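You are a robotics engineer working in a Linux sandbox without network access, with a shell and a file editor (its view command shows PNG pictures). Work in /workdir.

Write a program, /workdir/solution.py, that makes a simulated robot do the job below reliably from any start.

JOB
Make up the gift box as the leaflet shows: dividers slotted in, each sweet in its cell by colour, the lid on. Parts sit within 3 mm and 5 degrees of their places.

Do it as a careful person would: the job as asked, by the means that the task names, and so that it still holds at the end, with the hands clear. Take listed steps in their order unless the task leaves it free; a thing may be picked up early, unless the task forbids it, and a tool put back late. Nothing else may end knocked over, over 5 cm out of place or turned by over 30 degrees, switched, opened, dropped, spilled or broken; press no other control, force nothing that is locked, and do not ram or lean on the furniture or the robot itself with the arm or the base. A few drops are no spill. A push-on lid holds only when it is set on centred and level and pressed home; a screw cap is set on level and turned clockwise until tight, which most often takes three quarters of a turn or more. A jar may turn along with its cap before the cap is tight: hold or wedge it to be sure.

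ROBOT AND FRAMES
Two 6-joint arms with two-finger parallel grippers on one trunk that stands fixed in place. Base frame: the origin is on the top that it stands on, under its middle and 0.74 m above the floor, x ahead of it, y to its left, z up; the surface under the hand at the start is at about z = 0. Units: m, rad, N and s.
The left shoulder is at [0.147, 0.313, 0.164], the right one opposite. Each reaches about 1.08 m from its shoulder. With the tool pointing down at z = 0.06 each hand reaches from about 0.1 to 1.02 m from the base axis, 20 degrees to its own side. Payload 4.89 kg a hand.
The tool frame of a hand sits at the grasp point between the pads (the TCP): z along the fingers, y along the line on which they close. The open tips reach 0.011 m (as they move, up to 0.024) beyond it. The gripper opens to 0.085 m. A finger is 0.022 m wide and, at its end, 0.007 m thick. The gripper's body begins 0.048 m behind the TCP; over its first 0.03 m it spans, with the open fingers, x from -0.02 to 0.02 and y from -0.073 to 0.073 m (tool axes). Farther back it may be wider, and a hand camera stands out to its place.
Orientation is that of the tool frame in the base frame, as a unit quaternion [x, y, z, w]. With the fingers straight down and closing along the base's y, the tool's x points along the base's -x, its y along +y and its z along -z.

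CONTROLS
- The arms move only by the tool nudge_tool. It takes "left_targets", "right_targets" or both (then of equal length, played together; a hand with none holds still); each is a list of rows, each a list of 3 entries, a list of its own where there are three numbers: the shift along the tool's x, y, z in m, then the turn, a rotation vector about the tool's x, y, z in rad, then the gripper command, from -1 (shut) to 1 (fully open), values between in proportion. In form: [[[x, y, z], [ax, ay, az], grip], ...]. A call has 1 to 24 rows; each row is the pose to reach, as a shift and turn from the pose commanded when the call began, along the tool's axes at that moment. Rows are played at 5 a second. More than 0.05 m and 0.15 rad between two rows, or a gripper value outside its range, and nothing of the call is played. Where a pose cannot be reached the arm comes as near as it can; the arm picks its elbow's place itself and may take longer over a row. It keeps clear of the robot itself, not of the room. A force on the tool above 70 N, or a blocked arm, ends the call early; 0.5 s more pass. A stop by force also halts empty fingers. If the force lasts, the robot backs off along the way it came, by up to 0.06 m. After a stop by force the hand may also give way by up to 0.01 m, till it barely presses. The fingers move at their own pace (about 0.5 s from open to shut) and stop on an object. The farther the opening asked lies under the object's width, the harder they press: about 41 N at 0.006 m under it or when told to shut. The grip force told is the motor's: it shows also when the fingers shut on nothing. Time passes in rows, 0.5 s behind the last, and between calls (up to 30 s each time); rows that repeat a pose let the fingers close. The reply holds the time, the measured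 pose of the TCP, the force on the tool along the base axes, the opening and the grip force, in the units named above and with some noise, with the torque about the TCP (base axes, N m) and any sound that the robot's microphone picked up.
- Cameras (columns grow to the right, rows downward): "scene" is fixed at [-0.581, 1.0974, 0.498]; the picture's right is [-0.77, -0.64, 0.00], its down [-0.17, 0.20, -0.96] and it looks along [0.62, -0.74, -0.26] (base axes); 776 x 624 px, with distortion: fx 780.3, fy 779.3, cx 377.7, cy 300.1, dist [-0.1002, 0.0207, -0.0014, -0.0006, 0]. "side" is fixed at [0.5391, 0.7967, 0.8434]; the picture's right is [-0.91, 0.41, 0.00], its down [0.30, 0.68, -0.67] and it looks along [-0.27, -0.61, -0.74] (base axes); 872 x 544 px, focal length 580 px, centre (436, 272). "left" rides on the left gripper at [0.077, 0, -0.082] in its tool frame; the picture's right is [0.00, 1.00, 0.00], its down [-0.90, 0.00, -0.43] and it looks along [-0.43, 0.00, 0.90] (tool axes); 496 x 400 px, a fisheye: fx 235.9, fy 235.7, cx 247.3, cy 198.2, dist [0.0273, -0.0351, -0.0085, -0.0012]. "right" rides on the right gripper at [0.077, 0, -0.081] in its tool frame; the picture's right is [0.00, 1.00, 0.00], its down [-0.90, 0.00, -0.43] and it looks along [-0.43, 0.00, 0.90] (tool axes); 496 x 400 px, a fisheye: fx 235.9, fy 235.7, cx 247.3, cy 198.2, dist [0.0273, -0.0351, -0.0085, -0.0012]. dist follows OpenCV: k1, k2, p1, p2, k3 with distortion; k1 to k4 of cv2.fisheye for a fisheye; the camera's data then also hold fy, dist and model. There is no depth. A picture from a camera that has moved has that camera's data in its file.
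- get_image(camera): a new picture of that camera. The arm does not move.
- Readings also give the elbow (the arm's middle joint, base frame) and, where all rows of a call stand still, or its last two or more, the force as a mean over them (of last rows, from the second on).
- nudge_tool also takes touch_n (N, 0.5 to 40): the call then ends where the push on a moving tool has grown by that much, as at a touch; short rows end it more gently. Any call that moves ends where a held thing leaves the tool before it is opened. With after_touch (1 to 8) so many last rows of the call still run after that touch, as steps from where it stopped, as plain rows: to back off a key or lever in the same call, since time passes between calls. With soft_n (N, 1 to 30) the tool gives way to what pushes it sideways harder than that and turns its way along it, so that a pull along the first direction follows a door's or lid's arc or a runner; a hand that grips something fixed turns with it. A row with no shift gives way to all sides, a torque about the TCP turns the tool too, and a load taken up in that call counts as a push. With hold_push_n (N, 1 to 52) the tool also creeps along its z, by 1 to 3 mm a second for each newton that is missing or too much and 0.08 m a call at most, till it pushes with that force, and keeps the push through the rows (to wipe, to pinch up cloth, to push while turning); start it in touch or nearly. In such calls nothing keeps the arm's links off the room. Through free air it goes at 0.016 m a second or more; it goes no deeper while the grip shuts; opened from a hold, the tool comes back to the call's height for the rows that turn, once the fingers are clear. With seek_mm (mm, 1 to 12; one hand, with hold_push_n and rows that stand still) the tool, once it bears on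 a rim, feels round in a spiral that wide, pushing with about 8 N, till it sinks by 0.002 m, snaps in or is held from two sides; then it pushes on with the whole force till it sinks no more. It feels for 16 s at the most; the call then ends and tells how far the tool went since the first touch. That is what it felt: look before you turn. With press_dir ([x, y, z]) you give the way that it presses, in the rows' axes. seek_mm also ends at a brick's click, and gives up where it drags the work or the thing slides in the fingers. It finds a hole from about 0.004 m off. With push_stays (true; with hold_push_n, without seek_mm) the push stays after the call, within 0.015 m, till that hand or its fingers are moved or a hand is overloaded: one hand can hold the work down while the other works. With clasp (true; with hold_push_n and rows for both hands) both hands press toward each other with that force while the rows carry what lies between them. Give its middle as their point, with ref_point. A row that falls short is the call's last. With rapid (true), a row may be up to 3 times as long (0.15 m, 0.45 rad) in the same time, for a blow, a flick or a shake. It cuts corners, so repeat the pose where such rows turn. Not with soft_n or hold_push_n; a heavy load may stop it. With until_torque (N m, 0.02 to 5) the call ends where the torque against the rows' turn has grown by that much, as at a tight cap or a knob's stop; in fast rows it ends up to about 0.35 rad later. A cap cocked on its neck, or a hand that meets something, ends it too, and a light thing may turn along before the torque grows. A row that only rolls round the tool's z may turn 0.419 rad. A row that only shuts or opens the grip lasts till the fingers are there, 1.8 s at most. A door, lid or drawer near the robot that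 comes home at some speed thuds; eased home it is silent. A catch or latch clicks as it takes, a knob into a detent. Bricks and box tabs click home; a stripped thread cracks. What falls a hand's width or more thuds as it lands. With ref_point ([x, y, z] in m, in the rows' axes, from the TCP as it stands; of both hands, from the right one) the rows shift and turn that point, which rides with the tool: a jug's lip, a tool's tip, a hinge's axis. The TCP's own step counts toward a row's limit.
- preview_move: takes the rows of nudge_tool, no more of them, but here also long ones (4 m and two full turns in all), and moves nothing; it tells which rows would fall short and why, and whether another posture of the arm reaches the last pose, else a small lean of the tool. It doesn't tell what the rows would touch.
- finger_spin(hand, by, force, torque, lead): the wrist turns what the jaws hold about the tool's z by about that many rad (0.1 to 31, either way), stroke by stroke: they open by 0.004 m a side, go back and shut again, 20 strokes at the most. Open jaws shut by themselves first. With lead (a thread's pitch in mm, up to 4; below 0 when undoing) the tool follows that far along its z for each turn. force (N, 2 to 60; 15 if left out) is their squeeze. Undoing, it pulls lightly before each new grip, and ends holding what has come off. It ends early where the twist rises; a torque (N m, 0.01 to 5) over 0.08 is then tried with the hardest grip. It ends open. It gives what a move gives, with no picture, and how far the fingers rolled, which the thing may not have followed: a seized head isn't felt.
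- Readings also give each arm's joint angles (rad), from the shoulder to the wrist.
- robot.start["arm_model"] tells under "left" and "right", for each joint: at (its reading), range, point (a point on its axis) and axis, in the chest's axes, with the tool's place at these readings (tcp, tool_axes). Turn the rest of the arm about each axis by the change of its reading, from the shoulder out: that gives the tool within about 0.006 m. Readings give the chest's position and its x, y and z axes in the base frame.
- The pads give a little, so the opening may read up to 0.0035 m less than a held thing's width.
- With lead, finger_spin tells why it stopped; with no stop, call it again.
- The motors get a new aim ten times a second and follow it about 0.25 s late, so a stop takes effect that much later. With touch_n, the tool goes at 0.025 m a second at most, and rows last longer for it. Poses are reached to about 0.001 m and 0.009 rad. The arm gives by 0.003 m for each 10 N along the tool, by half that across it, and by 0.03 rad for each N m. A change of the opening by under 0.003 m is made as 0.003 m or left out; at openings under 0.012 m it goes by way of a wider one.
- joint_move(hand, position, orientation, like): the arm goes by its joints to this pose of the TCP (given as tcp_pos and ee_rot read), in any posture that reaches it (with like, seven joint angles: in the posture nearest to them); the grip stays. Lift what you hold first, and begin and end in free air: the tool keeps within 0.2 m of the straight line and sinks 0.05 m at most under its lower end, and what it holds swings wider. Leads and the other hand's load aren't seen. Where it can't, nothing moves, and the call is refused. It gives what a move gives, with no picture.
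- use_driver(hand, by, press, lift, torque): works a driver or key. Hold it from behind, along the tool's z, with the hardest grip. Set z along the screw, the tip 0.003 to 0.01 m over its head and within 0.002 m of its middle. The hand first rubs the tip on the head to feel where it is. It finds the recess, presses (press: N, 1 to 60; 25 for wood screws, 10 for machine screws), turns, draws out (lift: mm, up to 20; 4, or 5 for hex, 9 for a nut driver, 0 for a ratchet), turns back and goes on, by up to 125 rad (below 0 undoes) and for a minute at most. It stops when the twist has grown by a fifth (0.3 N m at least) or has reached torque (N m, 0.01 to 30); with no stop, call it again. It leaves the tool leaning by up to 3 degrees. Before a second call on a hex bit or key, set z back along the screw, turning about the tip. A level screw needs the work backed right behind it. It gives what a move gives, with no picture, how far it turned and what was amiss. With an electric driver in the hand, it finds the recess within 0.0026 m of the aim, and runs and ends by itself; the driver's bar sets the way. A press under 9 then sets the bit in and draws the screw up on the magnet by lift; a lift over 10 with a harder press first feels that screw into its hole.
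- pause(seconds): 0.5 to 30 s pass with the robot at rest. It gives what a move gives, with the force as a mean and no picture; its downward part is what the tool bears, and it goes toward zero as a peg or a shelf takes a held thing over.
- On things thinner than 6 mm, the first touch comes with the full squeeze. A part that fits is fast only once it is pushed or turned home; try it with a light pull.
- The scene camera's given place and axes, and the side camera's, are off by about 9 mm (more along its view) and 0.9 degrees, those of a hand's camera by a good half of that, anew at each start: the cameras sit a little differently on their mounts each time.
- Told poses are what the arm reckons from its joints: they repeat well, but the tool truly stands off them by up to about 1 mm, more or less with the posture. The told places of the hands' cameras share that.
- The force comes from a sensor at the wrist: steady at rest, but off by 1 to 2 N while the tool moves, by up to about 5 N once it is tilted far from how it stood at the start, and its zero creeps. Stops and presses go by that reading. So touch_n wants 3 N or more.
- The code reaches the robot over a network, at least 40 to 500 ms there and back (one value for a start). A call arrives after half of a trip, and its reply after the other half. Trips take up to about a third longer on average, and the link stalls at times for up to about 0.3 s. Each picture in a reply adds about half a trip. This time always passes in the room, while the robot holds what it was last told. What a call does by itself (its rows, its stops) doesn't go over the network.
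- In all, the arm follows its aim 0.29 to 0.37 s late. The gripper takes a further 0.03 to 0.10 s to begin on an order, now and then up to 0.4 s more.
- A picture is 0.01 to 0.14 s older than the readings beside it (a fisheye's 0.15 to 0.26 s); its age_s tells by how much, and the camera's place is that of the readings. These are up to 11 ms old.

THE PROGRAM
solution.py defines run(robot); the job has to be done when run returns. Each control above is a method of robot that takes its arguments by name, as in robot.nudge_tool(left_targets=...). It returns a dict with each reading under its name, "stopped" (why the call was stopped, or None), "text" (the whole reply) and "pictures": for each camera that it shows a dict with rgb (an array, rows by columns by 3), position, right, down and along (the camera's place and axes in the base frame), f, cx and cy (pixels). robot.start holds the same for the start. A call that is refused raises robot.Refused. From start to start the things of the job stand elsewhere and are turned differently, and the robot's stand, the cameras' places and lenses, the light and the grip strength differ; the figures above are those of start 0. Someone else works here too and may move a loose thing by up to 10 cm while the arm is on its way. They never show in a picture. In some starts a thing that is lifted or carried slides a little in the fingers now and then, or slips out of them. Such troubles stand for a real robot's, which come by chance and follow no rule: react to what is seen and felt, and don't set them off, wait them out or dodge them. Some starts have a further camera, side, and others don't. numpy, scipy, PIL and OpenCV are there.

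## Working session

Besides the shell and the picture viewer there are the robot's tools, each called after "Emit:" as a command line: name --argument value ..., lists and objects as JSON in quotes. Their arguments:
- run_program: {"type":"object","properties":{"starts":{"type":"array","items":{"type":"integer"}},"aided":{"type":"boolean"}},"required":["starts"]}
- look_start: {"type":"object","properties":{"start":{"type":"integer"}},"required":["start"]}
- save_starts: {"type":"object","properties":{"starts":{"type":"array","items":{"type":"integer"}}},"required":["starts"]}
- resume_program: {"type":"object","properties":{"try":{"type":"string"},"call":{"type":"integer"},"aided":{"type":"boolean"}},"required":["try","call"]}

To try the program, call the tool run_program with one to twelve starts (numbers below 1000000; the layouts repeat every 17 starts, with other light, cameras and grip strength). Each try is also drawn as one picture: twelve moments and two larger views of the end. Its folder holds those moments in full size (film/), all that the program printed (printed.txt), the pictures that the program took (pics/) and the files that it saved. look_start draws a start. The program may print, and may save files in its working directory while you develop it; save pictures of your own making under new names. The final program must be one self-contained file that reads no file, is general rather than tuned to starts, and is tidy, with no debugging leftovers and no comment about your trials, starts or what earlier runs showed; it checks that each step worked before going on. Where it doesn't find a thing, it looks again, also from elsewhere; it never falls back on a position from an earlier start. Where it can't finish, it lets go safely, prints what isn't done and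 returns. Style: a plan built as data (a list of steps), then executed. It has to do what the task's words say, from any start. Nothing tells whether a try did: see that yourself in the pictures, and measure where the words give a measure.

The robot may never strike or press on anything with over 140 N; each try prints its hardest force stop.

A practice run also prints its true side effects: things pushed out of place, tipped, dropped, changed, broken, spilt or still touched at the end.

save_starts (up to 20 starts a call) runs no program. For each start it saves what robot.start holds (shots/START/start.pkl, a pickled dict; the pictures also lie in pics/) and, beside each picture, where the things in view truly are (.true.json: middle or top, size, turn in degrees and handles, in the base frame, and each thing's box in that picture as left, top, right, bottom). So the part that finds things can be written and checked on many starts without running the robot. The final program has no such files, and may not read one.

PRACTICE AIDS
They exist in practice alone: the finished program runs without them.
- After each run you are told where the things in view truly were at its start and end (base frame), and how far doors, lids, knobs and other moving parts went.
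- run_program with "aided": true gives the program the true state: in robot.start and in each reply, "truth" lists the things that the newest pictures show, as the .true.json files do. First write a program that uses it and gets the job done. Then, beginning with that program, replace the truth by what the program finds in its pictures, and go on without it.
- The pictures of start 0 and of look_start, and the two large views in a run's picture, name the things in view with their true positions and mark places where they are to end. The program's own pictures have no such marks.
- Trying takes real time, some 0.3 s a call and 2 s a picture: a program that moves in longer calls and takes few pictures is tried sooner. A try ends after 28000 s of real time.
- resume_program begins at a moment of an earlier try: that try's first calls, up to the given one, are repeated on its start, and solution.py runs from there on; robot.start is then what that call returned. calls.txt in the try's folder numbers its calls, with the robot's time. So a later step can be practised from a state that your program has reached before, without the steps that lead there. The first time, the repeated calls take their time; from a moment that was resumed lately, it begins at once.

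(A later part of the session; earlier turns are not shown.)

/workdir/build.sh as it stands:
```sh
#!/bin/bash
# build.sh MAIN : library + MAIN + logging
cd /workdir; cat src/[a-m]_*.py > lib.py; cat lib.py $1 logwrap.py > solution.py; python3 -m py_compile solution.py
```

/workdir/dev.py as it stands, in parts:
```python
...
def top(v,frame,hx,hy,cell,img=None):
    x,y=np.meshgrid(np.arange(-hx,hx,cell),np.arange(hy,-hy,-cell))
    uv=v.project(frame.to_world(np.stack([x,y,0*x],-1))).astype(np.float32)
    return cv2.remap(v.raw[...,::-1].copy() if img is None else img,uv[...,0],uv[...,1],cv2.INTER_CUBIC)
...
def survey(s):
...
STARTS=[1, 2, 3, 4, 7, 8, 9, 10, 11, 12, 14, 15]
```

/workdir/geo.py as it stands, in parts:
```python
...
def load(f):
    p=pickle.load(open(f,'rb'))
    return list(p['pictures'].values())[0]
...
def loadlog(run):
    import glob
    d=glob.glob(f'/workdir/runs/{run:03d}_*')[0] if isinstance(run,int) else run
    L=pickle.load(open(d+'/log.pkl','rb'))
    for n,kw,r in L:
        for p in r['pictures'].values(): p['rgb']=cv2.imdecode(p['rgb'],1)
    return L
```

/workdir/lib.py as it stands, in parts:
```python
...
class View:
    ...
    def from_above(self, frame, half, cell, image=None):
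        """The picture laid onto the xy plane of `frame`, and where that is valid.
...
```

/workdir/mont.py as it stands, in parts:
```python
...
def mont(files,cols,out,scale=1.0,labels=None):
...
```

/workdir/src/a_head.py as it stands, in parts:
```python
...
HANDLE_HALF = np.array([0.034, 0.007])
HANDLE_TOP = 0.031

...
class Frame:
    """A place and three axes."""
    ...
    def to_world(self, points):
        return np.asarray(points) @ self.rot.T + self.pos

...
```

```bash
cd /workdir && cat exp2.py t.py pics.py mont.py geo.py | head -150; python3 - <<'E'
import json
J=json.load(open('start0/pics/000_side.true.json')) if __import__('os').path.exists('start0/pics/000_side.true.json') else None
import glob
print(glob.glob('shots/0/pics/*'))
J=json.load(open(glob.glob('shots/0/pics/*side.true.json')[0]))
for t in (J if isinstance(J,list) else J['things']): print(t)
E
```

```text
def resume(robot):
    if 'arm_model' in robot.start and 'left' in robot.start.get('pictures',{}) and 'right' in robot.start['pictures']: return
    s = dict(robot.pause(seconds=0.5)); s['pictures'] = {}
    for c in ('left','right'): s['pictures'].update(robot.get_image(camera=c)['pictures'])
    s['arm_model'] = {'left': {'point': [[0.06,0.42,0]]}, 'right': {'point': [[0.06,-0.42,0]]}}
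    robot.start = s
def run(robot):
    np.set_printoptions(precision=4,suppress=True,linewidth=200)
    resume(robot)
    R = Hand(robot,'right'); L = Hand(robot,'left')
    print(L.tool.pos,L.opening,L.squeeze); L.asked_opening=0.038
    R.go(Pose(np.array([0.36,-0.15,0.2]),-np.pi/2,0),Pose(np.array([0.36,-0.08,0.14]),-np.pi/2,-1.6)); print(R.tool.pos,R.pose)
    L.go(Pose(np.array([0.36,0.2,0.21]),0),Pose(np.array([0.36,0.05,0.21]),-np.pi/2),Pose(np.array([0.36,-0.06,0.21]),-np.pi/2)); R.look(); print(L.tool.pos,L.pose)
    L.go(Pose(np.array([0.36,-0.04,0.21]),-np.pi/2),Pose(np.array([0.36,-0.04,0.21]),0)); R.look(); print(L.tool.pos,L.pose)
    L.go(Pose(np.array([0.36,-0.04,0.21]),-np.pi/4)); R.look(); print(L.tool.pos,L.pose)
from dev import *
V,cams,_=views(8)
f=fit_outline([V[i] for i in (4,6,8,10)],EMPTY_BOX,Frame.flat(.345,.048,.14),reaches=(12,8,4,2.5,2,1.5),calibrate=True); cams['right'].calibrated=True
ims=[]
for i in (130,163,166):
    v=V[i]; b=fit_outline([v],BOX_TOP,Frame.flat(.345,.048,.148)).frame
    for sy in (1,-1):
        F=b@Frame(np.array([-0.035,sy*0.031-0.002,0.018]),turn([np.pi/2,0,0]))
        ims.append(top(v,F,0.016,0.016,0.0001))
v=V[30]; d=Frame.flat(0.1725,-0.1776,1.4845)
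for k,(i,off) in enumerate(((30,0.034),(30,-0.034),(123,0.034),(28,0.034))):
    v=V[i]; d=Frame.flat(*v.tool.pos[:2],1.483)
    F=d@Frame(np.array([-0.033,off-np.sign(off)*0.002,0.02]),turn([np.pi/2,0,0])); ims.append(top(v,F,0.016,0.016,0.0001))
b=f.frame
for i in (8,6):
    v=V[i]; 
    c=min([b@Frame.flat(x,y,0,0.046) for x,y in ((0.105,0.031),(-0.105,0.031),(0.035,0.093),(0.035,-0.093))],key=lambda F:np.linalg.norm(F.pos-v.eye.pos))
    ims.append(top(v,c,0.016,0.016,0.0001))
ims=[(255*(i/255.)**0.6).astype(np.uint8) for i in ims]
for im in ims:
    for k in range(0,320,10): cv2.line(im,(k,0),(k,10 if k%50 else 20),(0,255,255),1)
mont(ims,6,'v/a.png')
import sys
from geo import *; from mont import mont
def pics(run):
    L=loadlog(run); return [(i,list(r['pictures'].values())[0]['rgb'][...,::-1].copy()) for i,(n,kw,r) in enumerate(L) if n=='get_image']
if __name__=='__main__':
    run=int(sys.argv[1]) if sys.argv[1].isdigit() else sys.argv[1]
    P=pics(run); print([i for i,_ in P])
    sel=eval('P['+sys.argv[2]+']') if ':' in sys.argv[2] else [p for p in P if p[0] in eval('['+sys.argv[2]+']')]
    mont([p[1] for p in sel],int(sys.argv[3]) if len(sys.argv)>3 else 4,sys.argv[5] if len(sys.argv)>5 else 'v/a.png',float(sys.argv[4]) if len(sys.argv)>4 else 1,[p[0] for p in sel])
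import sys,cv2,numpy as np
def mont(files,cols,out,scale=1.0,labels=None):
    ims=[cv2.imread(f) if isinstance(f,str) else f for f in files]
    h=max(i.shape[0] for i in ims); w=max(i.shape[1] for i in ims)
    rows=(len(ims)+cols-1)//cols
    M=np.zeros((rows*h,cols*w,3),np.uint8)
    for k,i in enumerate(ims):
        r,c=divmod(k,cols); M[r*h:r*h+i.shape[0],c*w:c*w+i.shape[1]]=i
        if labels: cv2.putText(M,str(labels[k]),(c*w+3,r*h+18),0,0.6,(0,255,0),2)
    if scale!=1: M=cv2.resize(M,None,fx=scale,fy=scale,interpolation=cv2.INTER_AREA if scale<1 else cv2.INTER_CUBIC)
    cv2.imwrite(out,M)
if __name__=='__main__':
    mont(sys.argv[4:],int(sys.argv[1]),sys.argv[3],float(sys.argv[2]),[f.split('/')[-1] for f in sys.argv[4:]])
import numpy as np, cv2, pickle
from scipy.spatial.transform import Rotation as Rot
def load(f):
    p=pickle.load(open(f,'rb'))
    return list(p['pictures'].values())[0]
def proj(pic,P):
    Rm=np.array([pic['right'],pic['down'],pic['along']]); q=(P-pic['position'])@Rm.T
    r=np.hypot(q[...,0],q[...,1]); th=np.arctan2(r,q[...,2]); k=pic['dist']; t2=th*th
    d=th*(1+t2*(k[0]+t2*(k[1]+t2*(k[2]+t2*k[3]))))/np.maximum(r,1e-9)
    return np.stack([pic['f']*q[...,0]*d+pic['cx'],pic['fy']*q[...,1]*d+pic['cy']],-1)
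def rect(pic,c,yaw,z,hx,hy,res):
    xs=np.arange(-hx,hx,res); ys=np.arange(hy,-hy,-res); X,Y=np.meshgrid(xs,ys)
    cs,sn=np.cos(yaw),np.sin(yaw)
    P=np.stack([c[0]+cs*X-sn*Y,c[1]+sn*X+cs*Y,np.full_like(X,z)],-1)
    uv=proj(pic,P).astype(np.float32)
    return cv2.remap(pic['rgb'][...,::-1],uv[...,0],uv[...,1],cv2.INTER_CUBIC)
def loadlog(run):
    import glob
    d=glob.glob(f'/workdir/runs/{run:03d}_*')[0] if isinstance(run,int) else run
    L=pickle.load(open(d+'/log.pkl','rb'))
    for n,kw,r in L:
        for p in r['pictures'].values(): p['rgb']=cv2.imdecode(p['rgb'],1)
    return L
['shots/0/pics/000_scene.png', 'shots/0/pics/000_left.json', 'shots/0/pics/000_left.png', 'shots/0/pics/000_side.true.json', 'shots/0/pics/000_scene.json', 'shots/0/pics/000_scene.true.json', 'shots/0/pics/000_right.true.json', 'shots/0/pics/000_right.png', 'shots/0/pics/000_left.true.json', 'shots/0/pics/000_side.json', 'shots/0/pics/000_right.json', 'shots/0/pics/000_side.png']
{'name': 'wooden gift box', 'centre': [0.345, 0.048, 0.023], 'size': [0.222, 0.198, 0.046], 'yaw': 8.0, 'tilt': 0, 'foot_top_z': [0.0, 0.046], 'box': [295, 207, 432, 330]}
{'name': 'long divider', 'centre': [0.138, -0.176, 0.02], 'size': [0.212, 0.004, 0.024], 'yaw': -95.0, 'tilt': 0, 'foot_top_z': [0.008, 0.032], 'box': [408, 143, 431, 191]}
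{'name': 'short divider', 'centre': [0.206, -0.181, 0.02], 'size': [0.188, 0.004, 0.024], 'yaw': -95.0, 'tilt': 180, 'foot_top_z': [0.008, 0.032], 'box': [382, 151, 408, 209]}
{'name': 'long divider', 'centre': [0.172, -0.178, 0.02], 'size': [0.212, 0.004, 0.024], 'yaw': -95.0, 'tilt': 0, 'foot_top_z': [0.008, 0.032], 'box': [394, 145, 424, 209]}
{'name': 'short divider', 'centre': [0.24, -0.184, 0.02], 'size': [0.188, 0.004, 0.024], 'yaw': -95.0, 'tilt': 180, 'foot_top_z': [0.008, 0.032], 'box': [368, 154, 392, 209]}
{'name': 'pink mochi sweet', 'centre': [0.45, 0.407, 0.02], 'size': [0.04, 0.04, 0.031], 'yaw': -90.0, 'tilt': 0, 'foot_top_z': [0.004, 0.035], 'box': [371, 431, 398, 460]}
{'name': 'green mochi sweet', 'centre': [0.376, 0.48, 0.02], 'size': [0.04, 0.04, 0.031], 'yaw': -53.0, 'tilt': 0, 'foot_top_z': [0.004, 0.035], 'box': [435, 454, 463, 484]}
{'name': 'purple mochi sweet', 'centre': [0.303, 0.332, 0.02], 'size': [0.04, 0.04, 0.031], 'yaw': -16.0, 'tilt': 0, 'foot_top_z': [0.004, 0.035], 'box': [439, 360, 464, 386]}
{'name': 'white mochi sweet', 'centre': [0.376, 0.406, 0.02], 'size': [0.04, 0.04, 0.031], 'yaw': 21.0, 'tilt': 0, 'foot_top_z': [0.004, 0.035], 'box': [416, 413, 442, 441]}
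{'name': 'yellow mochi sweet', 'centre': [0.302, 0.48, 0.02], 'size': [0.04, 0.04, 0.031], 'yaw': 58.0, 'tilt': 0, 'foot_top_z': [0.004, 0.035], 'box': [480, 435, 507, 464]}
{'name': 'white mochi sweet', 'centre': [0.451, 0.333, 0.02], 'size': [0.04, 0.04, 0.031], 'yaw': 95.0, 'tilt': 0, 'foot_top_z': [0.004, 0.035], 'box': [355, 392, 380, 419]}
{'name': 'purple mochi sweet', 'centre': [0.377, 0.332, 0.02], 'size': [0.04, 0.04, 0.031], 'yaw': 132.0, 'tilt': 0, 'foot_top_z': [0.004, 0.035], 'box': [398, 376, 423, 402]}
{'name': 'green mochi sweet', 'centre': [0.302, 0.406, 0.02], 'size': [0.04, 0.04, 0.031], 'yaw': 169.0, 'tilt': 0, 'foot_top_z': [0.004, 0.035], 'box': [458, 395, 484, 423]}
{'name': 'pink mochi sweet', 'centre': [0.45, 0.481, 0.02], 'size': [0.04, 0.04, 0.031], 'yaw': -154.0, 'tilt': 0, 'foot_top_z': [0.004, 0.035], 'box': [388, 474, 417, 505]}
{'name': 'clear lid', 'centre': [0.48, -0.245, 0.016], 'size': [0.222, 0.198, 0.031], 'yaw': 9.0, 'tilt': 0, 'foot_top_z': [0.0, 0.031], 'box': [206, 160, 331, 244]}
{'name': 'gift box leaflet', 'centre': [0.625, 0.159, 0.133], 'size': [0.42, 0.193, 0.265], 'yaw': -89.0, 'tilt': 0, 'foot_top_z': [0.0, 0.265], 'box': [133, 181, 330, 500]}
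```

View /workdir/start0/pics/000_side.png

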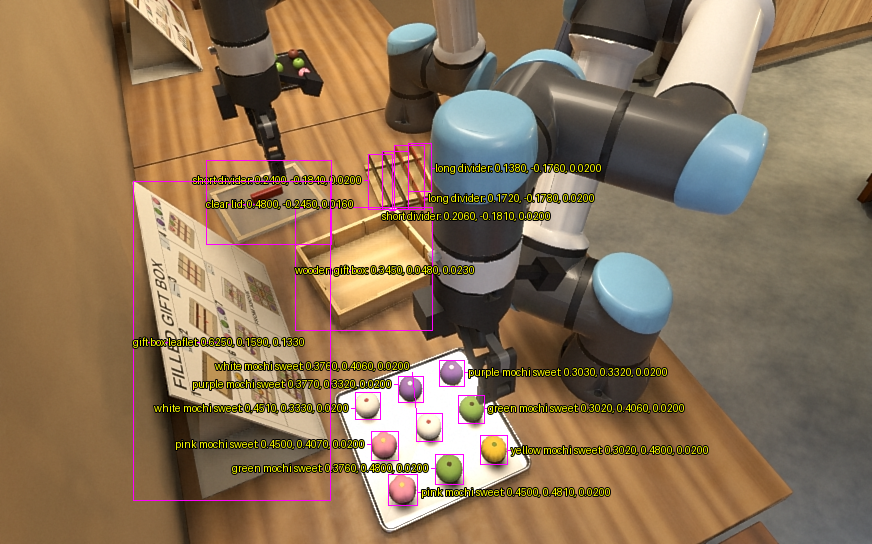

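```bash
cd /workdir && cat > t.py <<'E'
from dev import *
ims=[]
for s in (1,3,7,11):
    W=survey(s)
    for k in (-4,-3,-2,-1): ims.append(W[k].raw[...,::-1].copy())
mont(ims,4,'v/a.png',0.85)
E
python3 t.py
```

```text
(no output)
```

View /workdir/v/a.png

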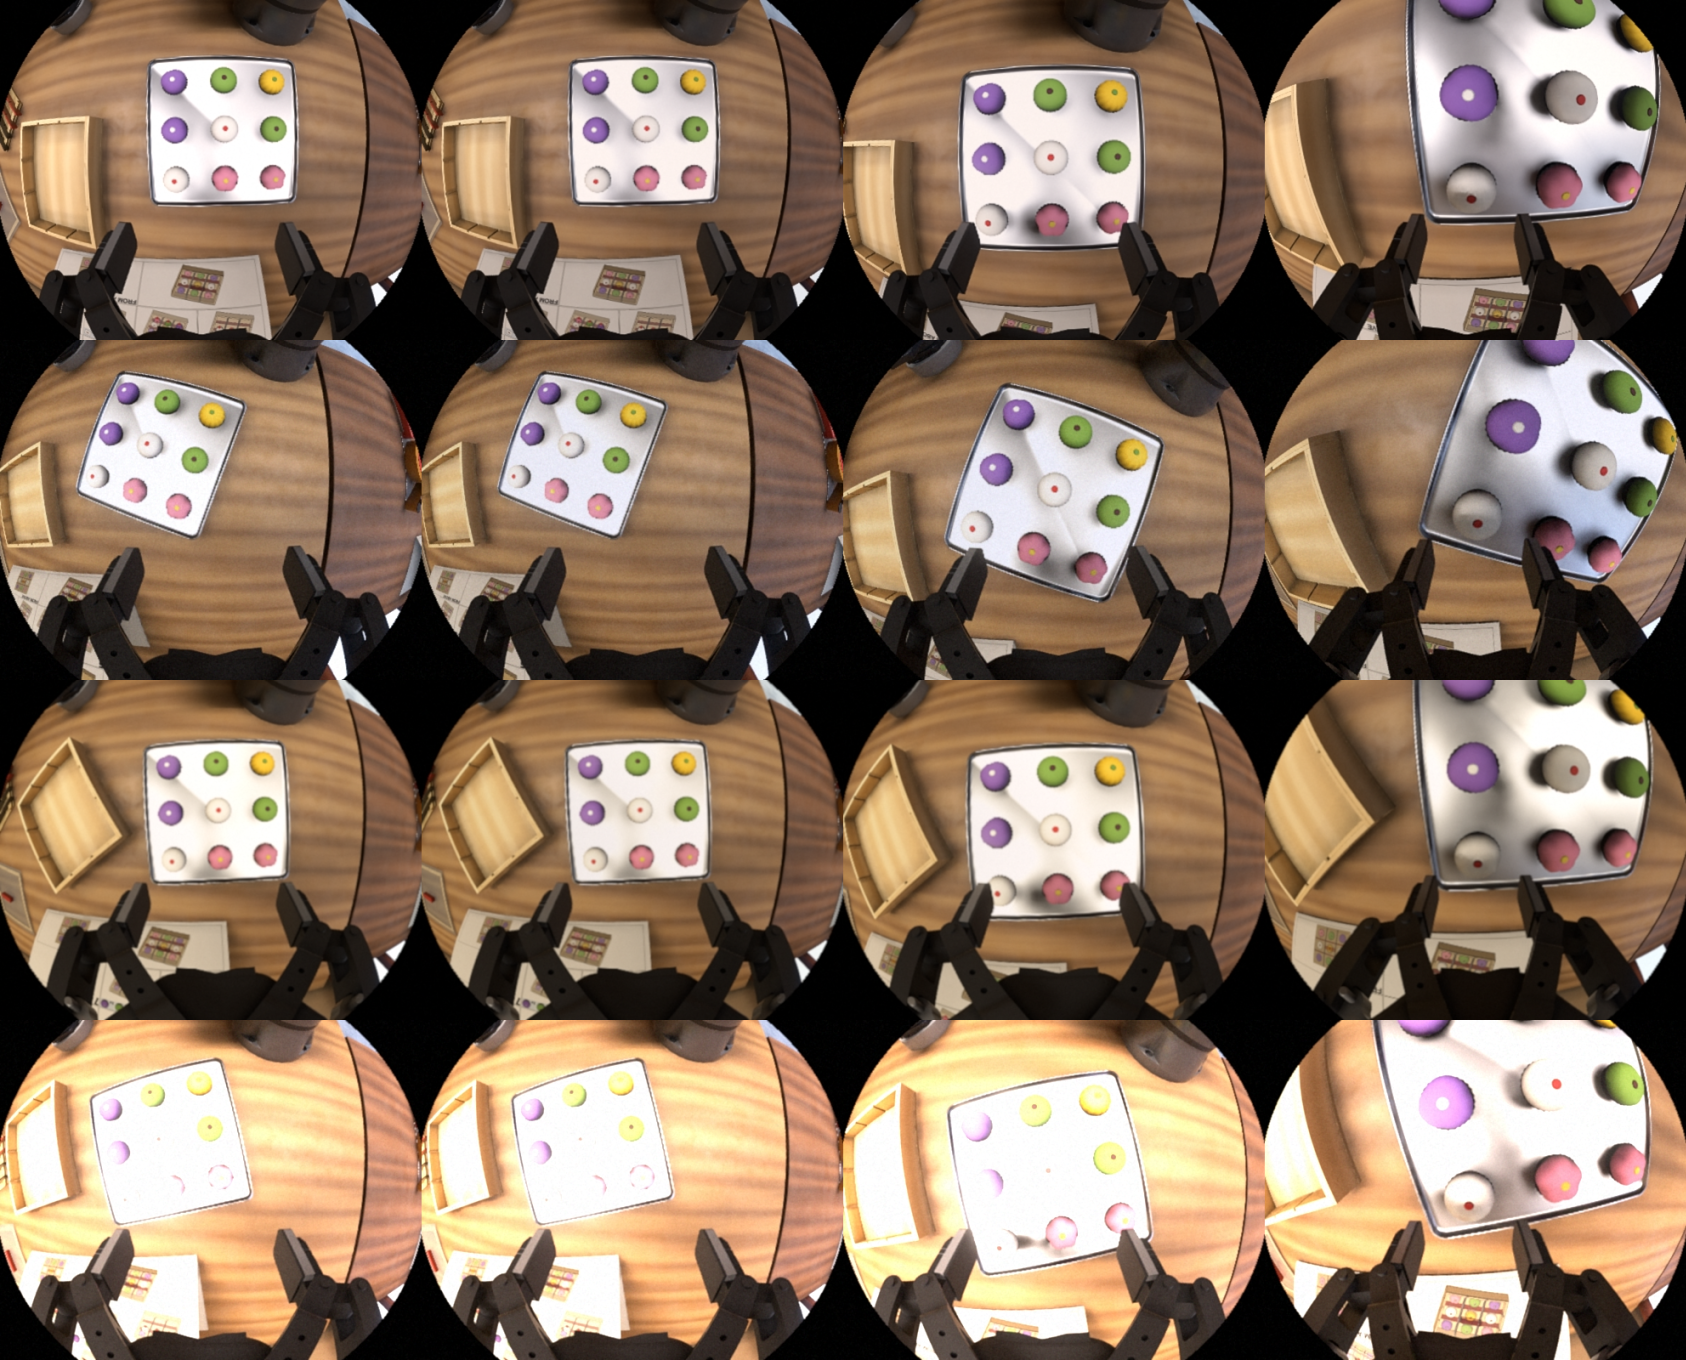

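```bash
cd /workdir && cat > src/d_sweets.py <<'E'


# Each sweet has a dot on its top. Per colour, in log colour: the dot against the dough,
# and the dough's red and blue against its green.
SWEET_LOOKS = {"pink": ((0.02, 0.28, -0.42), (0.44, 0.09)),
               "green": ((-0.41, -0.78, -0.42), (-0.2, -0.68)),
               "purple": ((0.38, 0.62, 0.23), (0.3, 0.43)),
               "white": ((-0.18, -0.98, -1.03), (0.02, -0.04)),
               "yellow": ((-0.48, -0.24, -0.11), (0.14, -0.98))}
CHROMA = np.float32([[1, 0], [-1, -1], [0, 1]])


@dataclass
class Sweet:
    colour: str
    pos: np.ndarray
    score: float


def ring_of(image, radius):
    angles = np.arange(8) * np.pi / 4
    return np.array([np.roll(image, (round(radius * np.sin(a)), round(radius * np.cos(a))), (0, 1)) for a in angles])


def find_sweets(view, centre, radius, floor):
    """The sweets that stand upright on a floor of that height, the clearest first."""
    plane = Frame.flat(*centre[:2], 0, floor + SWEET_HEIGHT)
    flat, seen = view.from_above(plane, radius + 0.015, 0.001, view.log)
    flat = cv2.blur(flat, (3, 3))
    seen = cv2.erode(seen.astype(np.uint8), np.ones((11, 11))) > 0
    near, far = ring_of(flat, 7), ring_of(flat, 12)
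    dough = np.median(near, 0)
    chroma = dough @ CHROMA
    uneven = np.sort(np.linalg.norm(far @ CHROMA - chroma, axis=-1), 0)[5]
    tints = np.float32([tint for _, tint in SWEET_LOOKS.values()])
    off_tint = np.linalg.norm(chroma[..., None, :] - tints, axis=-1)
    found = []
    for k, (colour, (mark, _)) in enumerate(SWEET_LOOKS.items()):
        way = np.float32(mark / np.dot(mark, mark))
        contrast = flat @ way - (near @ way).max(0)
        for row, col in np.argwhere(seen & (contrast > 0.15) & (contrast == cv2.dilate(contrast, np.ones((11, 11))))):
            change = flat[row, col] - dough[row, col]
            likeness = change @ way / np.linalg.norm(change) / np.linalg.norm(way)
            xy = (np.array([col, row]) - len(flat) // 2) * 0.001
            if np.hypot(*xy) < radius:
                s = Sweet(colour, plane.to_world([*xy, 0]), contrast[row, col])
                s.f = (contrast[row, col], likeness, off_tint[row, col, k], off_tint[row,col].min(), uneven[row, col], dough[row,col].mean())
                found.append(s)
    return sorted(found, key=lambda sweet: -sweet.score)
E
sed -i 's/^HANDLE_TOP = 0.031/HANDLE_TOP = 0.031\nSWEET_HEIGHT = 0.031\nSWEET_WIDTH = 0.04\nTRAY_FLOOR = 0.004/' src/a_head.py && ./build.sh exp.py
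cat > t.py <<'E'
from dev import *
import time
rows=[]
for s in STARTS:
    W=survey(s)
    for k in (-4,-2,-1):
        v=W[k]; T=[t for t in v.truth if 'mochi' in t['name']]
        t0=time.time(); F=find_sweets(v,(0.33,0.3),0.28,TRAY_FLOOR); dt=time.time()-t0
        for f in F:
            d=[np.hypot(*(np.array(t['centre'][:2])-f.pos[:2])) for t in T]; j=int(np.argmin(d))
            lab=0 if d[j]>0.005 else (1 if T[j]['name'].startswith(f.colour) else 2)
            rows.append((s,k,list(SWEET_LOOKS).index(f.colour),lab,d[j]*1000,*f.f,*f.pos[:2]))
print(dt)
A=np.array(rows); np.save('v/sw.npy',A)
np.set_printoptions(precision=2,suppress=True,linewidth=200)
for c,name in enumerate(SWEET_LOOKS):
    P=A[(A[:,2]==c)&(A[:,3]==1)]
    print(name,len(P),'neg',((A[:,2]==c)&(A[:,3]==0)).sum(),'wrong',((A[:,2]==c)&(A[:,3]==2)).sum())
    print(np.percentile(P[:,4:11],[0,5,50,95,100],axis=0))
E
python3 t.py
```

```text
0.21711134910583496
pink 60 neg 468 wrong 129
[[0.   0.16 0.83 0.02 0.02 0.02 4.8 ]
 [0.   0.69 0.98 0.02 0.02 0.03 4.86]
 [1.   1.02 1.   0.06 0.06 0.05 5.17]
 [2.24 1.25 1.   0.2  0.12 0.16 5.4 ]
 [2.24 1.34 1.   0.45 0.21 0.21 5.57]]
green 61 neg 1938 wrong 91
[[0.   0.5  0.98 0.01 0.01 0.02 4.56]
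 [0.   0.63 0.99 0.02 0.02 0.02 4.67]
 [1.   1.02 1.   0.05 0.05 0.04 4.97]
 [3.   1.11 1.   0.36 0.28 0.1  5.44]
 [3.16 1.17 1.   0.41 0.34 0.15 5.46]]
purple 56 neg 526 wrong 8
[[0.   0.24 0.81 0.02 0.02 0.02 4.83]
 [0.   0.67 0.99 0.02 0.02 0.03 4.93]
 [1.   0.97 1.   0.06 0.06 0.06 5.11]
 [1.41 1.19 1.   0.12 0.12 0.12 5.28]
 [2.24 1.24 1.   0.18 0.18 0.16 5.48]]
white 67 neg 1356 wrong 88
[[0.   0.17 0.99 0.01 0.01 0.   4.74]
 [0.   0.63 0.99 0.01 0.01 0.   4.85]
 [1.   0.98 1.   0.04 0.04 0.02 5.5 ]
 [1.41 1.29 1.   0.09 0.09 0.06 5.57]
 [2.24 1.39 1.   0.13 0.13 0.15 5.57]]
yellow 22 neg 2696 wrong 133
[[0.   0.69 0.81 0.02 0.02 0.04 4.98]
 [0.   0.84 0.88 0.03 0.03 0.04 5.01]
 [1.   1.02 0.99 0.11 0.11 0.1  5.09]
 [2.   1.1  1.   0.27 0.23 0.15 5.31]
 [3.   1.13 1.   0.3  0.24 0.15 5.33]]
```

```bash
cd /workdir && cat > t2.py <<'E'
import numpy as np
A=np.load('v/sw.npy'); np.set_printoptions(precision=2,suppress=True,linewidth=200)
con,lik,off,offm,un,br=A[:,5:11].T
ok=(con>0.3)&(lik>0.85)&(off<0.45)&(un<0.22)
for lab in (0,1,2): print(lab,(ok&(A[:,3]==lab)).sum(),(A[:,3]==lab).sum())
print('false'); print(A[ok&(A[:,3]!=1)])
print('missed'); print(A[~ok&(A[:,3]==1)])
E
python3 t2.py | head -120
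```

```text
0 163 6984
1 261 266
2 10 449
false
[[ 1.   -4.    3.   ...  4.27  0.11  0.46]
 [ 1.   -4.    3.   ...  4.82  0.39  0.43]
 [ 1.   -4.    3.   ...  3.11  0.11  0.37]
 ...
 [15.   -2.    3.   ...  4.46  0.37  0.31]
 [15.   -1.    3.   ...  5.1   0.34  0.26]
 [15.   -1.    3.   ...  5.    0.34  0.26]]
missed
[[10.   -4.    4.    1.    1.    0.69  0.81  0.3   0.2   0.1   5.33  0.19  0.36]
 [11.   -4.    3.    1.    1.41  0.17  0.99  0.04  0.04  0.    5.57  0.28  0.23]
 [11.   -4.    0.    1.    1.    0.16  0.83  0.45  0.04  0.02  5.57  0.34  0.32]
 [11.   -2.    3.    1.    1.41  0.21  0.99  0.04  0.04  0.    5.57  0.28  0.23]
 [11.   -1.    2.    1.    0.    0.24  0.81  0.16  0.16  0.15  5.48  0.3   0.16]]
```

```bash
cd /workdir && cat > t2.py <<'E'
import numpy as np
A=np.load('v/sw.npy'); np.set_printoptions(precision=2,suppress=True,linewidth=200,threshold=100000)
con,lik,off,offm,un,br=A[:,5:11].T
need=np.array([0.9,0.95,0.9,0.975,0.78])[A[:,2].astype(int)]
ok=(con>0.3)&(lik>need)&(off<0.45)&(un<0.22)&(off<offm+0.15)
for lab in (0,1,2): print(lab,(ok&(A[:,3]==lab)).sum(),(A[:,3]==lab).sum())
print('false'); print(A[ok&(A[:,3]!=1)])
print('missed'); print(A[~ok&(A[:,3]==1)])
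E
python3 t2.py | head -120
```

```text
0 2 6984
1 261 266
2 1 449
false
[[ 10.    -1.     4.     0.   174.47   0.6    0.83   0.43   0.43   0.21   4.76   0.38   0.08]
 [ 11.    -2.     3.     2.     1.     0.34   0.98   0.28   0.28   0.06   5.46   0.21   0.21]
 [ 11.    -2.     3.     0.    19.92   0.31   0.99   0.06   0.06   0.03   5.56   0.33   0.25]]
missed
[[11.   -4.    3.    1.    1.41  0.17  0.99  0.04  0.04  0.    5.57  0.28  0.23]
 [11.   -4.    0.    1.    1.    0.16  0.83  0.45  0.04  0.02  5.57  0.34  0.32]
 [11.   -2.    0.    1.    1.    0.81  0.9   0.37  0.11  0.12  5.54  0.35  0.25]
 [11.   -2.    3.    1.    1.41  0.21  0.99  0.04  0.04  0.    5.57  0.28  0.23]
 [11.   -1.    2.    1.    0.    0.24  0.81  0.16  0.16  0.15  5.48  0.3   0.16]]
```

```bash
cd /workdir && ls runs runs/008_start0 | head -50; ls runs/008_start0/*.py && sed -n '/^def P(/,/development logging/p' runs/008_start0/solution.py | head -120; head -c 1500 runs/008_start0/printed.txt
```

```text
runs:
002_start0
003_start4
004_start4
005_start0
005_start11
006_start0
007_start0
008_start0
009_start0
010_start0
011_start0
012_start1
012_start10
012_start11
012_start12
012_start14
012_start15
012_start2
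012_start3
012_start4
012_start7
012_start8
012_start9

runs/008_start0:
calls.txt
film
film.png
log.pkl
pics
printed.txt
solution.py
runs/008_start0/solution.py
Fit(frame=Frame(pos=array([0.3447, 0.0485, 0.    ]), rot=array([[ 0.9894, -0.1449,  0.    ],
       [ 0.1449,  0.9894,  0.    ],
       [ 0.    ,  0.    ,  1.    ]])), support=0.948971820258949, count=1246) [ 0.0753 -0.0032 -0.0838]
above [0.3444 0.0487 0.0367] 0.1401 0.004 F [ 0.3  0.1 -0.1] T [0.01 0.04 0.02] 0.0 32.5 None
tip [0.3442 0.0489 0.0355] 0.1401 0.004 F [ 0.  -0.1  0.1] T [0.06 0.   0.02] 0.0 32.7 None
tip [0.3447 0.0488 0.0346] 0.1401 0.004 F [ 0.3  0.  -0.3] T [0.04 0.05 0.02] 0.0 32.8 None
tip [0.3443 0.0489 0.0333] 0.1401 0.004 F [0.2 0.5 0.4] T [-0.04  0.02  0.02] 0.0 33.2 None
tip [0.3443 0.0489 0.0324] 0.1401 0.004 F [0.6 0.3 0.1] T [-0.04  0.09  0.02] 0.0 33.2 None
tip [0.3441 0.0488 0.0314] 0.1401 0.004 F [0.9 0.4 0.1] T [-0.03  0.14  0.03] 0.0 32.3 None
tip [0.3445 0.0487 0.0304] 0.1401 0.004 F [0.8 0.6 0.4] T [-0.05  0.11  0.01] 0.0 33.2 None
tip [0.3446 0.0488 0.0301] 0.1401 0.004 F [0.9 0.2 2.4] T [0.   0.11 0.02] 0.0 31.2 None
tip [0.3446 0.0488 0.0301] 0.1401 0.004 F [0.4 0.4 3.4] T [-0.03  0.08  0.  ] 0.0 30.8 None
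tip [0.3446 0.0488 0.0301] 0.1401 0.002 F [ 0.1 -0.2  5.9] T [-0.07  0.14  0.01] 0.0 30.6 None
at [ 0.1726 -0.1775  0.0403] 1.4845 -0.0016 F [0.1 0.6 0.1] T [-0.08  0.01  0.  ] 0.0239 0.1 None
grip [ 0.1725 -0.1776  0.0402] 1.4845 0.0058 F [0.1 0.6 0.4] T [-0.05  0.01 -0.01] 0.004 37.6 None
lift [ 0.1723 -0.1777  0.0953] 1.4845 -0.0016 F [0.4 0.8 0. ] T [-0.09  0.05  0.01] 0.004 37.3 None
[0.0004 0.     0.    ] 0.0004143534977686658 0.9
```

```bash
cd /workdir && python3 - <<'E'
from geo import *
L=loadlog(8)
n,kw,r=L[40]; print(n,kw); print(r['text']); print(r.keys())
for i,(n,kw,r) in enumerate(L):
    if r.get('stopped'): print(i,r['stopped'])
import glob
for d in sorted(glob.glob('runs/*')):
    try: L=loadlog(d)
    except Exception as e: continue
    for i,(n,kw,r) in enumerate(L):
        if n=='preview_move': print(d,i,{k:v for k,v in r.items() if k!='pictures'}); break
    if d>'runs/007': break
E
```

```text
nudge_tool {'right_targets': [[[-1.7073693102109821e-06, -4.135316523854599e-06, 0.0009999899919735655], [0.0, 0.0, 0.0], -1.0], [[-1.7073693102109821e-06, -4.135316523854599e-06, 0.0009999899919735655], [0.0, 0.0, 0.0], -1.0], [[-1.7073693102109821e-06, -4.135316523854599e-06, 0.0009999899919735655], [0.0, 0.0, 0.0], -1.0]]}
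time_s: 63.3
left_tcp_pos: [0.4501, 0.5499, 0.3198]
left_ee_rot: [0.001, 1.0, 0.001, 0.0]
left_wrist_force: [-0.4, -0.7, 0.1]
left_mean force: [-0.34, -0.59, 0.07]
left_torque: [0.1, -0.07, -0.01]
left_width: 0.0853
left_grip_force: 0.0
left_joint angles: [-0.653, -0.246, 0.0, 1.854, 1.609, 1.573, -0.654]
left_elbow: [-0.018, 0.3518, 0.576]
right_tcp_pos: [0.3391, 0.0792, 0.0794]
right_ee_rot: [-0.072, 0.997, 0.002, -0.001]
right_wrist_force: [0.5, 0.8, -0.1]
right_mean force: [0.57, 0.69, -0.11]
right_torque: [-0.1, 0.05, 0.02]
right_width: 0.004
right_grip_force: 37.1
right_joint angles: [0.822, 0.353, 0.0, 1.881, 2.236, 1.567, 0.679]
right_elbow: [0.155, -0.307, 0.5631]
right joints allow a turn about the tool's z of: [2.269, -3.665]
chest position: [-0.0001, 0.0001, 0.164]
chest axes: [[1.0, 0.0, 0.0], [0.0, 1.0, 0.0], [0.0, 0.0, 1.0]]
dict_keys(['stopped', 'text', 'time_s', 'left_tcp_pos', 'left_ee_rot', 'left_wrist_force', 'left_mean force', 'left_torque', 'left_width', 'left_grip_force', 'left_joint angles', 'left_elbow', 'right_tcp_pos', 'right_ee_rot', 'right_wrist_force', 'right_mean force', 'right_torque', 'right_width', 'right_grip_force', 'right_joint angles', 'right_elbow', "right joints allow a turn about the tool's z of", 'chest position', 'chest axes', 'truth', 'pictures'])
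```

```bash
cd /workdir && tail -n 125 runs/008_start0/solution.py | head -100; grep -l preview_move runs/*/solution.py; grep -h -i "reach\|short" runs/00[2-5]*/printed.txt | head -12 | cut -c1-400
```

```text
    def _row(self, frame, origin):
        grip = float(np.clip(2 * self.asked_opening / FULL_OPENING - 1, -1, 1))
        step = origin.inverse() @ frame
        return [step.pos.tolist(), turn_vector(step.rot).tolist(), grip]

    def _play(self, rows, **options):
        reply = self.robot.nudge_tool(**{self.side + "_targets": rows}, **options)
        self._read(reply)
        return reply

    def _path(self, poses, stride, swing):
        path, last = [], self.pose
        for pose in poses:
            turned = abs(pose.yaw - last.yaw) + abs(pose.lean - last.lean)
            count = max(1, int(np.ceil(max(np.linalg.norm(pose.pos - last.pos) / stride, turned / swing))))
            for t in np.arange(1, count + 1) / count:
                path.append(Pose(last.pos + t * (pose.pos - last.pos), last.yaw + t * (pose.yaw - last.yaw),
                                 last.lean + t * (pose.lean - last.lean)))
            last = pose
        return path

    def go(self, *poses, stride=0.03, **options):
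        """Moves through the poses on straight lines. False if the move was stopped."""
        path, origin = self._path(poses, stride, 0.11), self.tool
        while path:
            part, path = path[:22], path[22:]
            rows = [self._row(pose.frame, origin) for pose in part]
            self._play(rows + rows[-1:] * (not path), **options)
            if self.stopped:
                return False
            origin = part[-1].frame
        return True

    def nudge(self, steps, **options):
        """Plays shifts (base axes, from where the tool stands) without turning the tool."""
        rows = [self._row(Frame(self.tool.pos + step, self.tool.rot), self.tool) for step in steps]
        self._play(rows, **options)
        return not self.stopped

    def set_opening(self, opening):
        self.asked_opening = opening
        self.nudge([np.zeros(3)] * 3)

    def rest(self):
        """Waits, so that the force is read as a mean at rest."""
        self._read(self.robot.pause(seconds=0.5))
        return self.force

    def look(self):
        picture = self.robot.get_image(camera=self.side)["pictures"][self.side]
        return View(picture, self.camera, self.tool.pos, self.opening)

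def run(robot):
    np.set_printoptions(precision=4,suppress=True,linewidth=200)
    T = {}
    for t in robot.start['truth']: T.setdefault(t['name'].split()[0], []).append(t)
    R = Hand(robot,'right'); L = Hand(robot,'left')
    L.go(Pose(np.array([0.45,0.55,0.32]),0))
    b=T['wooden'][0]; box=Frame.flat(*b['centre'][:2],np.radians(b['yaw']))
    y0=R.easy_yaw(box.pos,box.yaw,np.pi/2); vs=[]
    R.go(Pose(box.pos+0.28*UP,0))
    for dy,z,lean in [(0,0.2,-0.4),(-1,0.09,0),(0,0.09,0),(1,0.12,-0.3)]:
        R.go(Pose(box.pos+z*UP,y0+dy*np.pi/2,lean)); vs.append(R.look())
    f=fit_outline(vs,EMPTY_BOX,box,reaches=(12,8,4,2.5,2,1.5),calibrate=True); R.camera.calibrated=True
    box=f.frame; print(f,R.camera.mount.pos)
    def st(tag): print(tag,R.tool.pos,round(R.pose.yaw,4),round(R.pose.lean,4),'F',R.force,'T',R.torque,R.opening,R.squeeze,R.stopped)
    # finger length
    R.go(Pose(box.pos+0.06*UP,y0)); R.set_opening(0)
    R.go(Pose(box.pos+0.036*UP,y0)); R.rest(); st('above')
    for k in range(9):
        R.nudge([-0.001*UP]*3); st('tip')
        if R.force[2]>6: break
    R.go(Pose(box.pos+0.1*UP,y0))
    for kind,i,sg in (('long',1,1),('long',0,-1),('short',1,1),('short',0,-1)):
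        d=T[kind][i]; c=np.array(d['centre']); c[2]=0; yw=R.easy_yaw(c,np.radians(d['yaw']))
        R.asked_opening=0.024
        R.go(Pose(c+0.1*UP,yw)); R.look()
        R.go(Pose(c+0.065*UP,yw)); R.look()
        R.go(Pose(c+0.04*UP,yw),stride=0.01); st('at'); R.look()
        R.set_opening(0); st('grip'); R.look()
        R.go(Pose(c+0.095*UP,yw),stride=0.01); st('lift'); R.look()
        if kind=='long': p=box.to_world([0,sg*GROOVE[1],0]); yw=R.easy_yaw(p,box.yaw)
        else: p=box.to_world([sg*GROOVE[0],0,0]); yw=R.easy_yaw(p,box.yaw+np.pi/2)
        R.go(Pose(p+0.095*UP,yw)); R.go(Pose(p+0.081*UP,yw),stride=0.01); v=R.look()
        f=fit_outline([v],BOX_TOP,box); print(f.frame.pos-box.pos,f.frame.yaw-box.yaw,f.support,f.count); box=f.frame
        R.rest(); F0=R.force; st('hover'); print('err',box.rot.T@(R.tool.pos-p),R.pose.yaw-yw)
        side=heading(yw+np.pi/2)
        for k in range(70):
            R.nudge([-0.001*UP]*3); st('down')
            if R.force[2]-F0[2]>3.5:
                if R.tool.pos[2]<0.042: break
                R.look()
                R.nudge([side*a*0.001 for a in (0.5,1,1.5,1,.5,0,-.5,-1,-1.5,-1,-.5,0,0,0)]); st('dither')
                if R.force[2]-F0[2]>8: break
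            elif 0.054<R.tool.pos[2]<0.074 or 0.042<R.tool.pos[2]<0.048: R.nudge([-0.002*UP,-0.004*UP,-0.004*UP])
        R.look()
        R.set_opening(0.02); st('open')
        R.go(R.pose.at_height(0.1),stride=0.015); R.look()

# ---- development logging ----
runs/003_start4/solution.py
runs/004_start4/solution.py
[{'name': 'wooden gift box', 'centre': [0.345, 0.048, 0.023], 'size': [0.222, 0.198, 0.046], 'yaw': 8.0, 'tilt': 0, 'foot_top_z': [0.0, 0.046]}, {'name': 'long divider', 'centre': [0.138, -0.176, 0.02], 'size': [0.212, 0.004, 0.024], 'yaw': -95.0, 'tilt': 0, 'foot_top_z': [0.008, 0.032]}, {'name': 'short divider', 'centre': [0.206, -0.181, 0.02], 'size': [0.188, 0.004, 0.024], 'yaw': -95.0, 'tilt'
{'stopped': None, 'text': "right hand would fall short: row 2, 3 (row 2: the arm would meet the robot's body; short by 0.065 m and 0.279 rad; no clear posture reaches the last pose from here; it does with the tool turned by [-0.262, 0.454, 0.0] rad about the base axes)", 'right hand would fall short': "row 2, 3 (row 2: the arm would meet the robot's body; short by 0.065 m and 0.279 rad; no clear p
R [ 0.193 -0.391  0.02 ] -105 right hand would fall short: row 2, 3 (row 2: the arm would meet the robot's body; short by 0.065 m and 0.279 rad; no clear posture reaches the last pose from here; it does with the tool turned by [-0.262, 0.454, 0.0] rad about the base axes)
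R [ 0.193 -0.391  0.02 ] 75 right hand would fall short: row 2, 3 (row 2: the arm would meet the robot's body; short by 0.073 m and 0.227 rad; no clear posture reaches the last pose from here; it does with the tool turned by [-0.262, 0.454, 0.0] rad about the base axes)
R [ 0.226 -0.4    0.02 ] -105 right hand would fall short: row 2, 3 (row 2: the arm would meet the robot's body; short by 0.036 m and 0.192 rad; no clear posture reaches the last pose from here; it does with the tool turned by [-0.244, 0.07, 0.0] rad about the base axes)
R [ 0.226 -0.4    0.02 ] 75 right hand would fall short: row 2, 3 (row 2: the arm would meet the robot's body; short by 0.042 m and 0.157 rad; no clear posture reaches the last pose from here; it does with the tool turned by [-0.244, 0.07, 0.0] rad about the base axes)
R [ 0.259 -0.409  0.02 ] -105 right hand would fall short: row 2, 3 (row 2: the arm would meet the robot's body; short by 0.007 m and 0.035 rad; no clear posture reaches the last pose from here; it does with the tool turned by [0.07, 0.244, 0.0] rad about the base axes)
R [ 0.259 -0.409  0.02 ] 75 right hand would fall short: row 2, 3 (row 2: the arm would meet the robot's body; short by 0.009 m and 0.035 rad; no clear posture reaches the last pose from here; it does with the tool turned by [-0.227, -0.14, 0.0] rad about the base axes)
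R [ 0.292 -0.418  0.02 ] -105 right hand would fall short: row 3 (row 3: the arm would meet the robot's body; short by 0.018 m and 0.0 rad; no clear posture reaches the last pose from here; it does with the tool turned by [0.07, 0.244, 0.0] rad about the base axes)
R [ 0.292 -0.418  0.02 ] 75 right hand would fall short: row 3 (row 3: the arm would meet the robot's body; short by 0.018 m and 0.0 rad; no clear posture reaches the last pose from here; it does with the tool turned by [-0.07, -0.244, 0.0] rad about the base axes)
L [ 0.193 -0.391  0.02 ] -105 left hand would fall short: row 3, 4 (row 3: the arm would meet the other arm; short by 0.14 m and 0.0 rad; no clear posture reaches the last pose from here)
L [ 0.193 -0.391  0.02 ] 75 left hand would fall short: row 3, 4 (row 3: the arm would meet the other arm; short by 0.14 m and 0.0 rad; no clear posture reaches the last pose from here)
```

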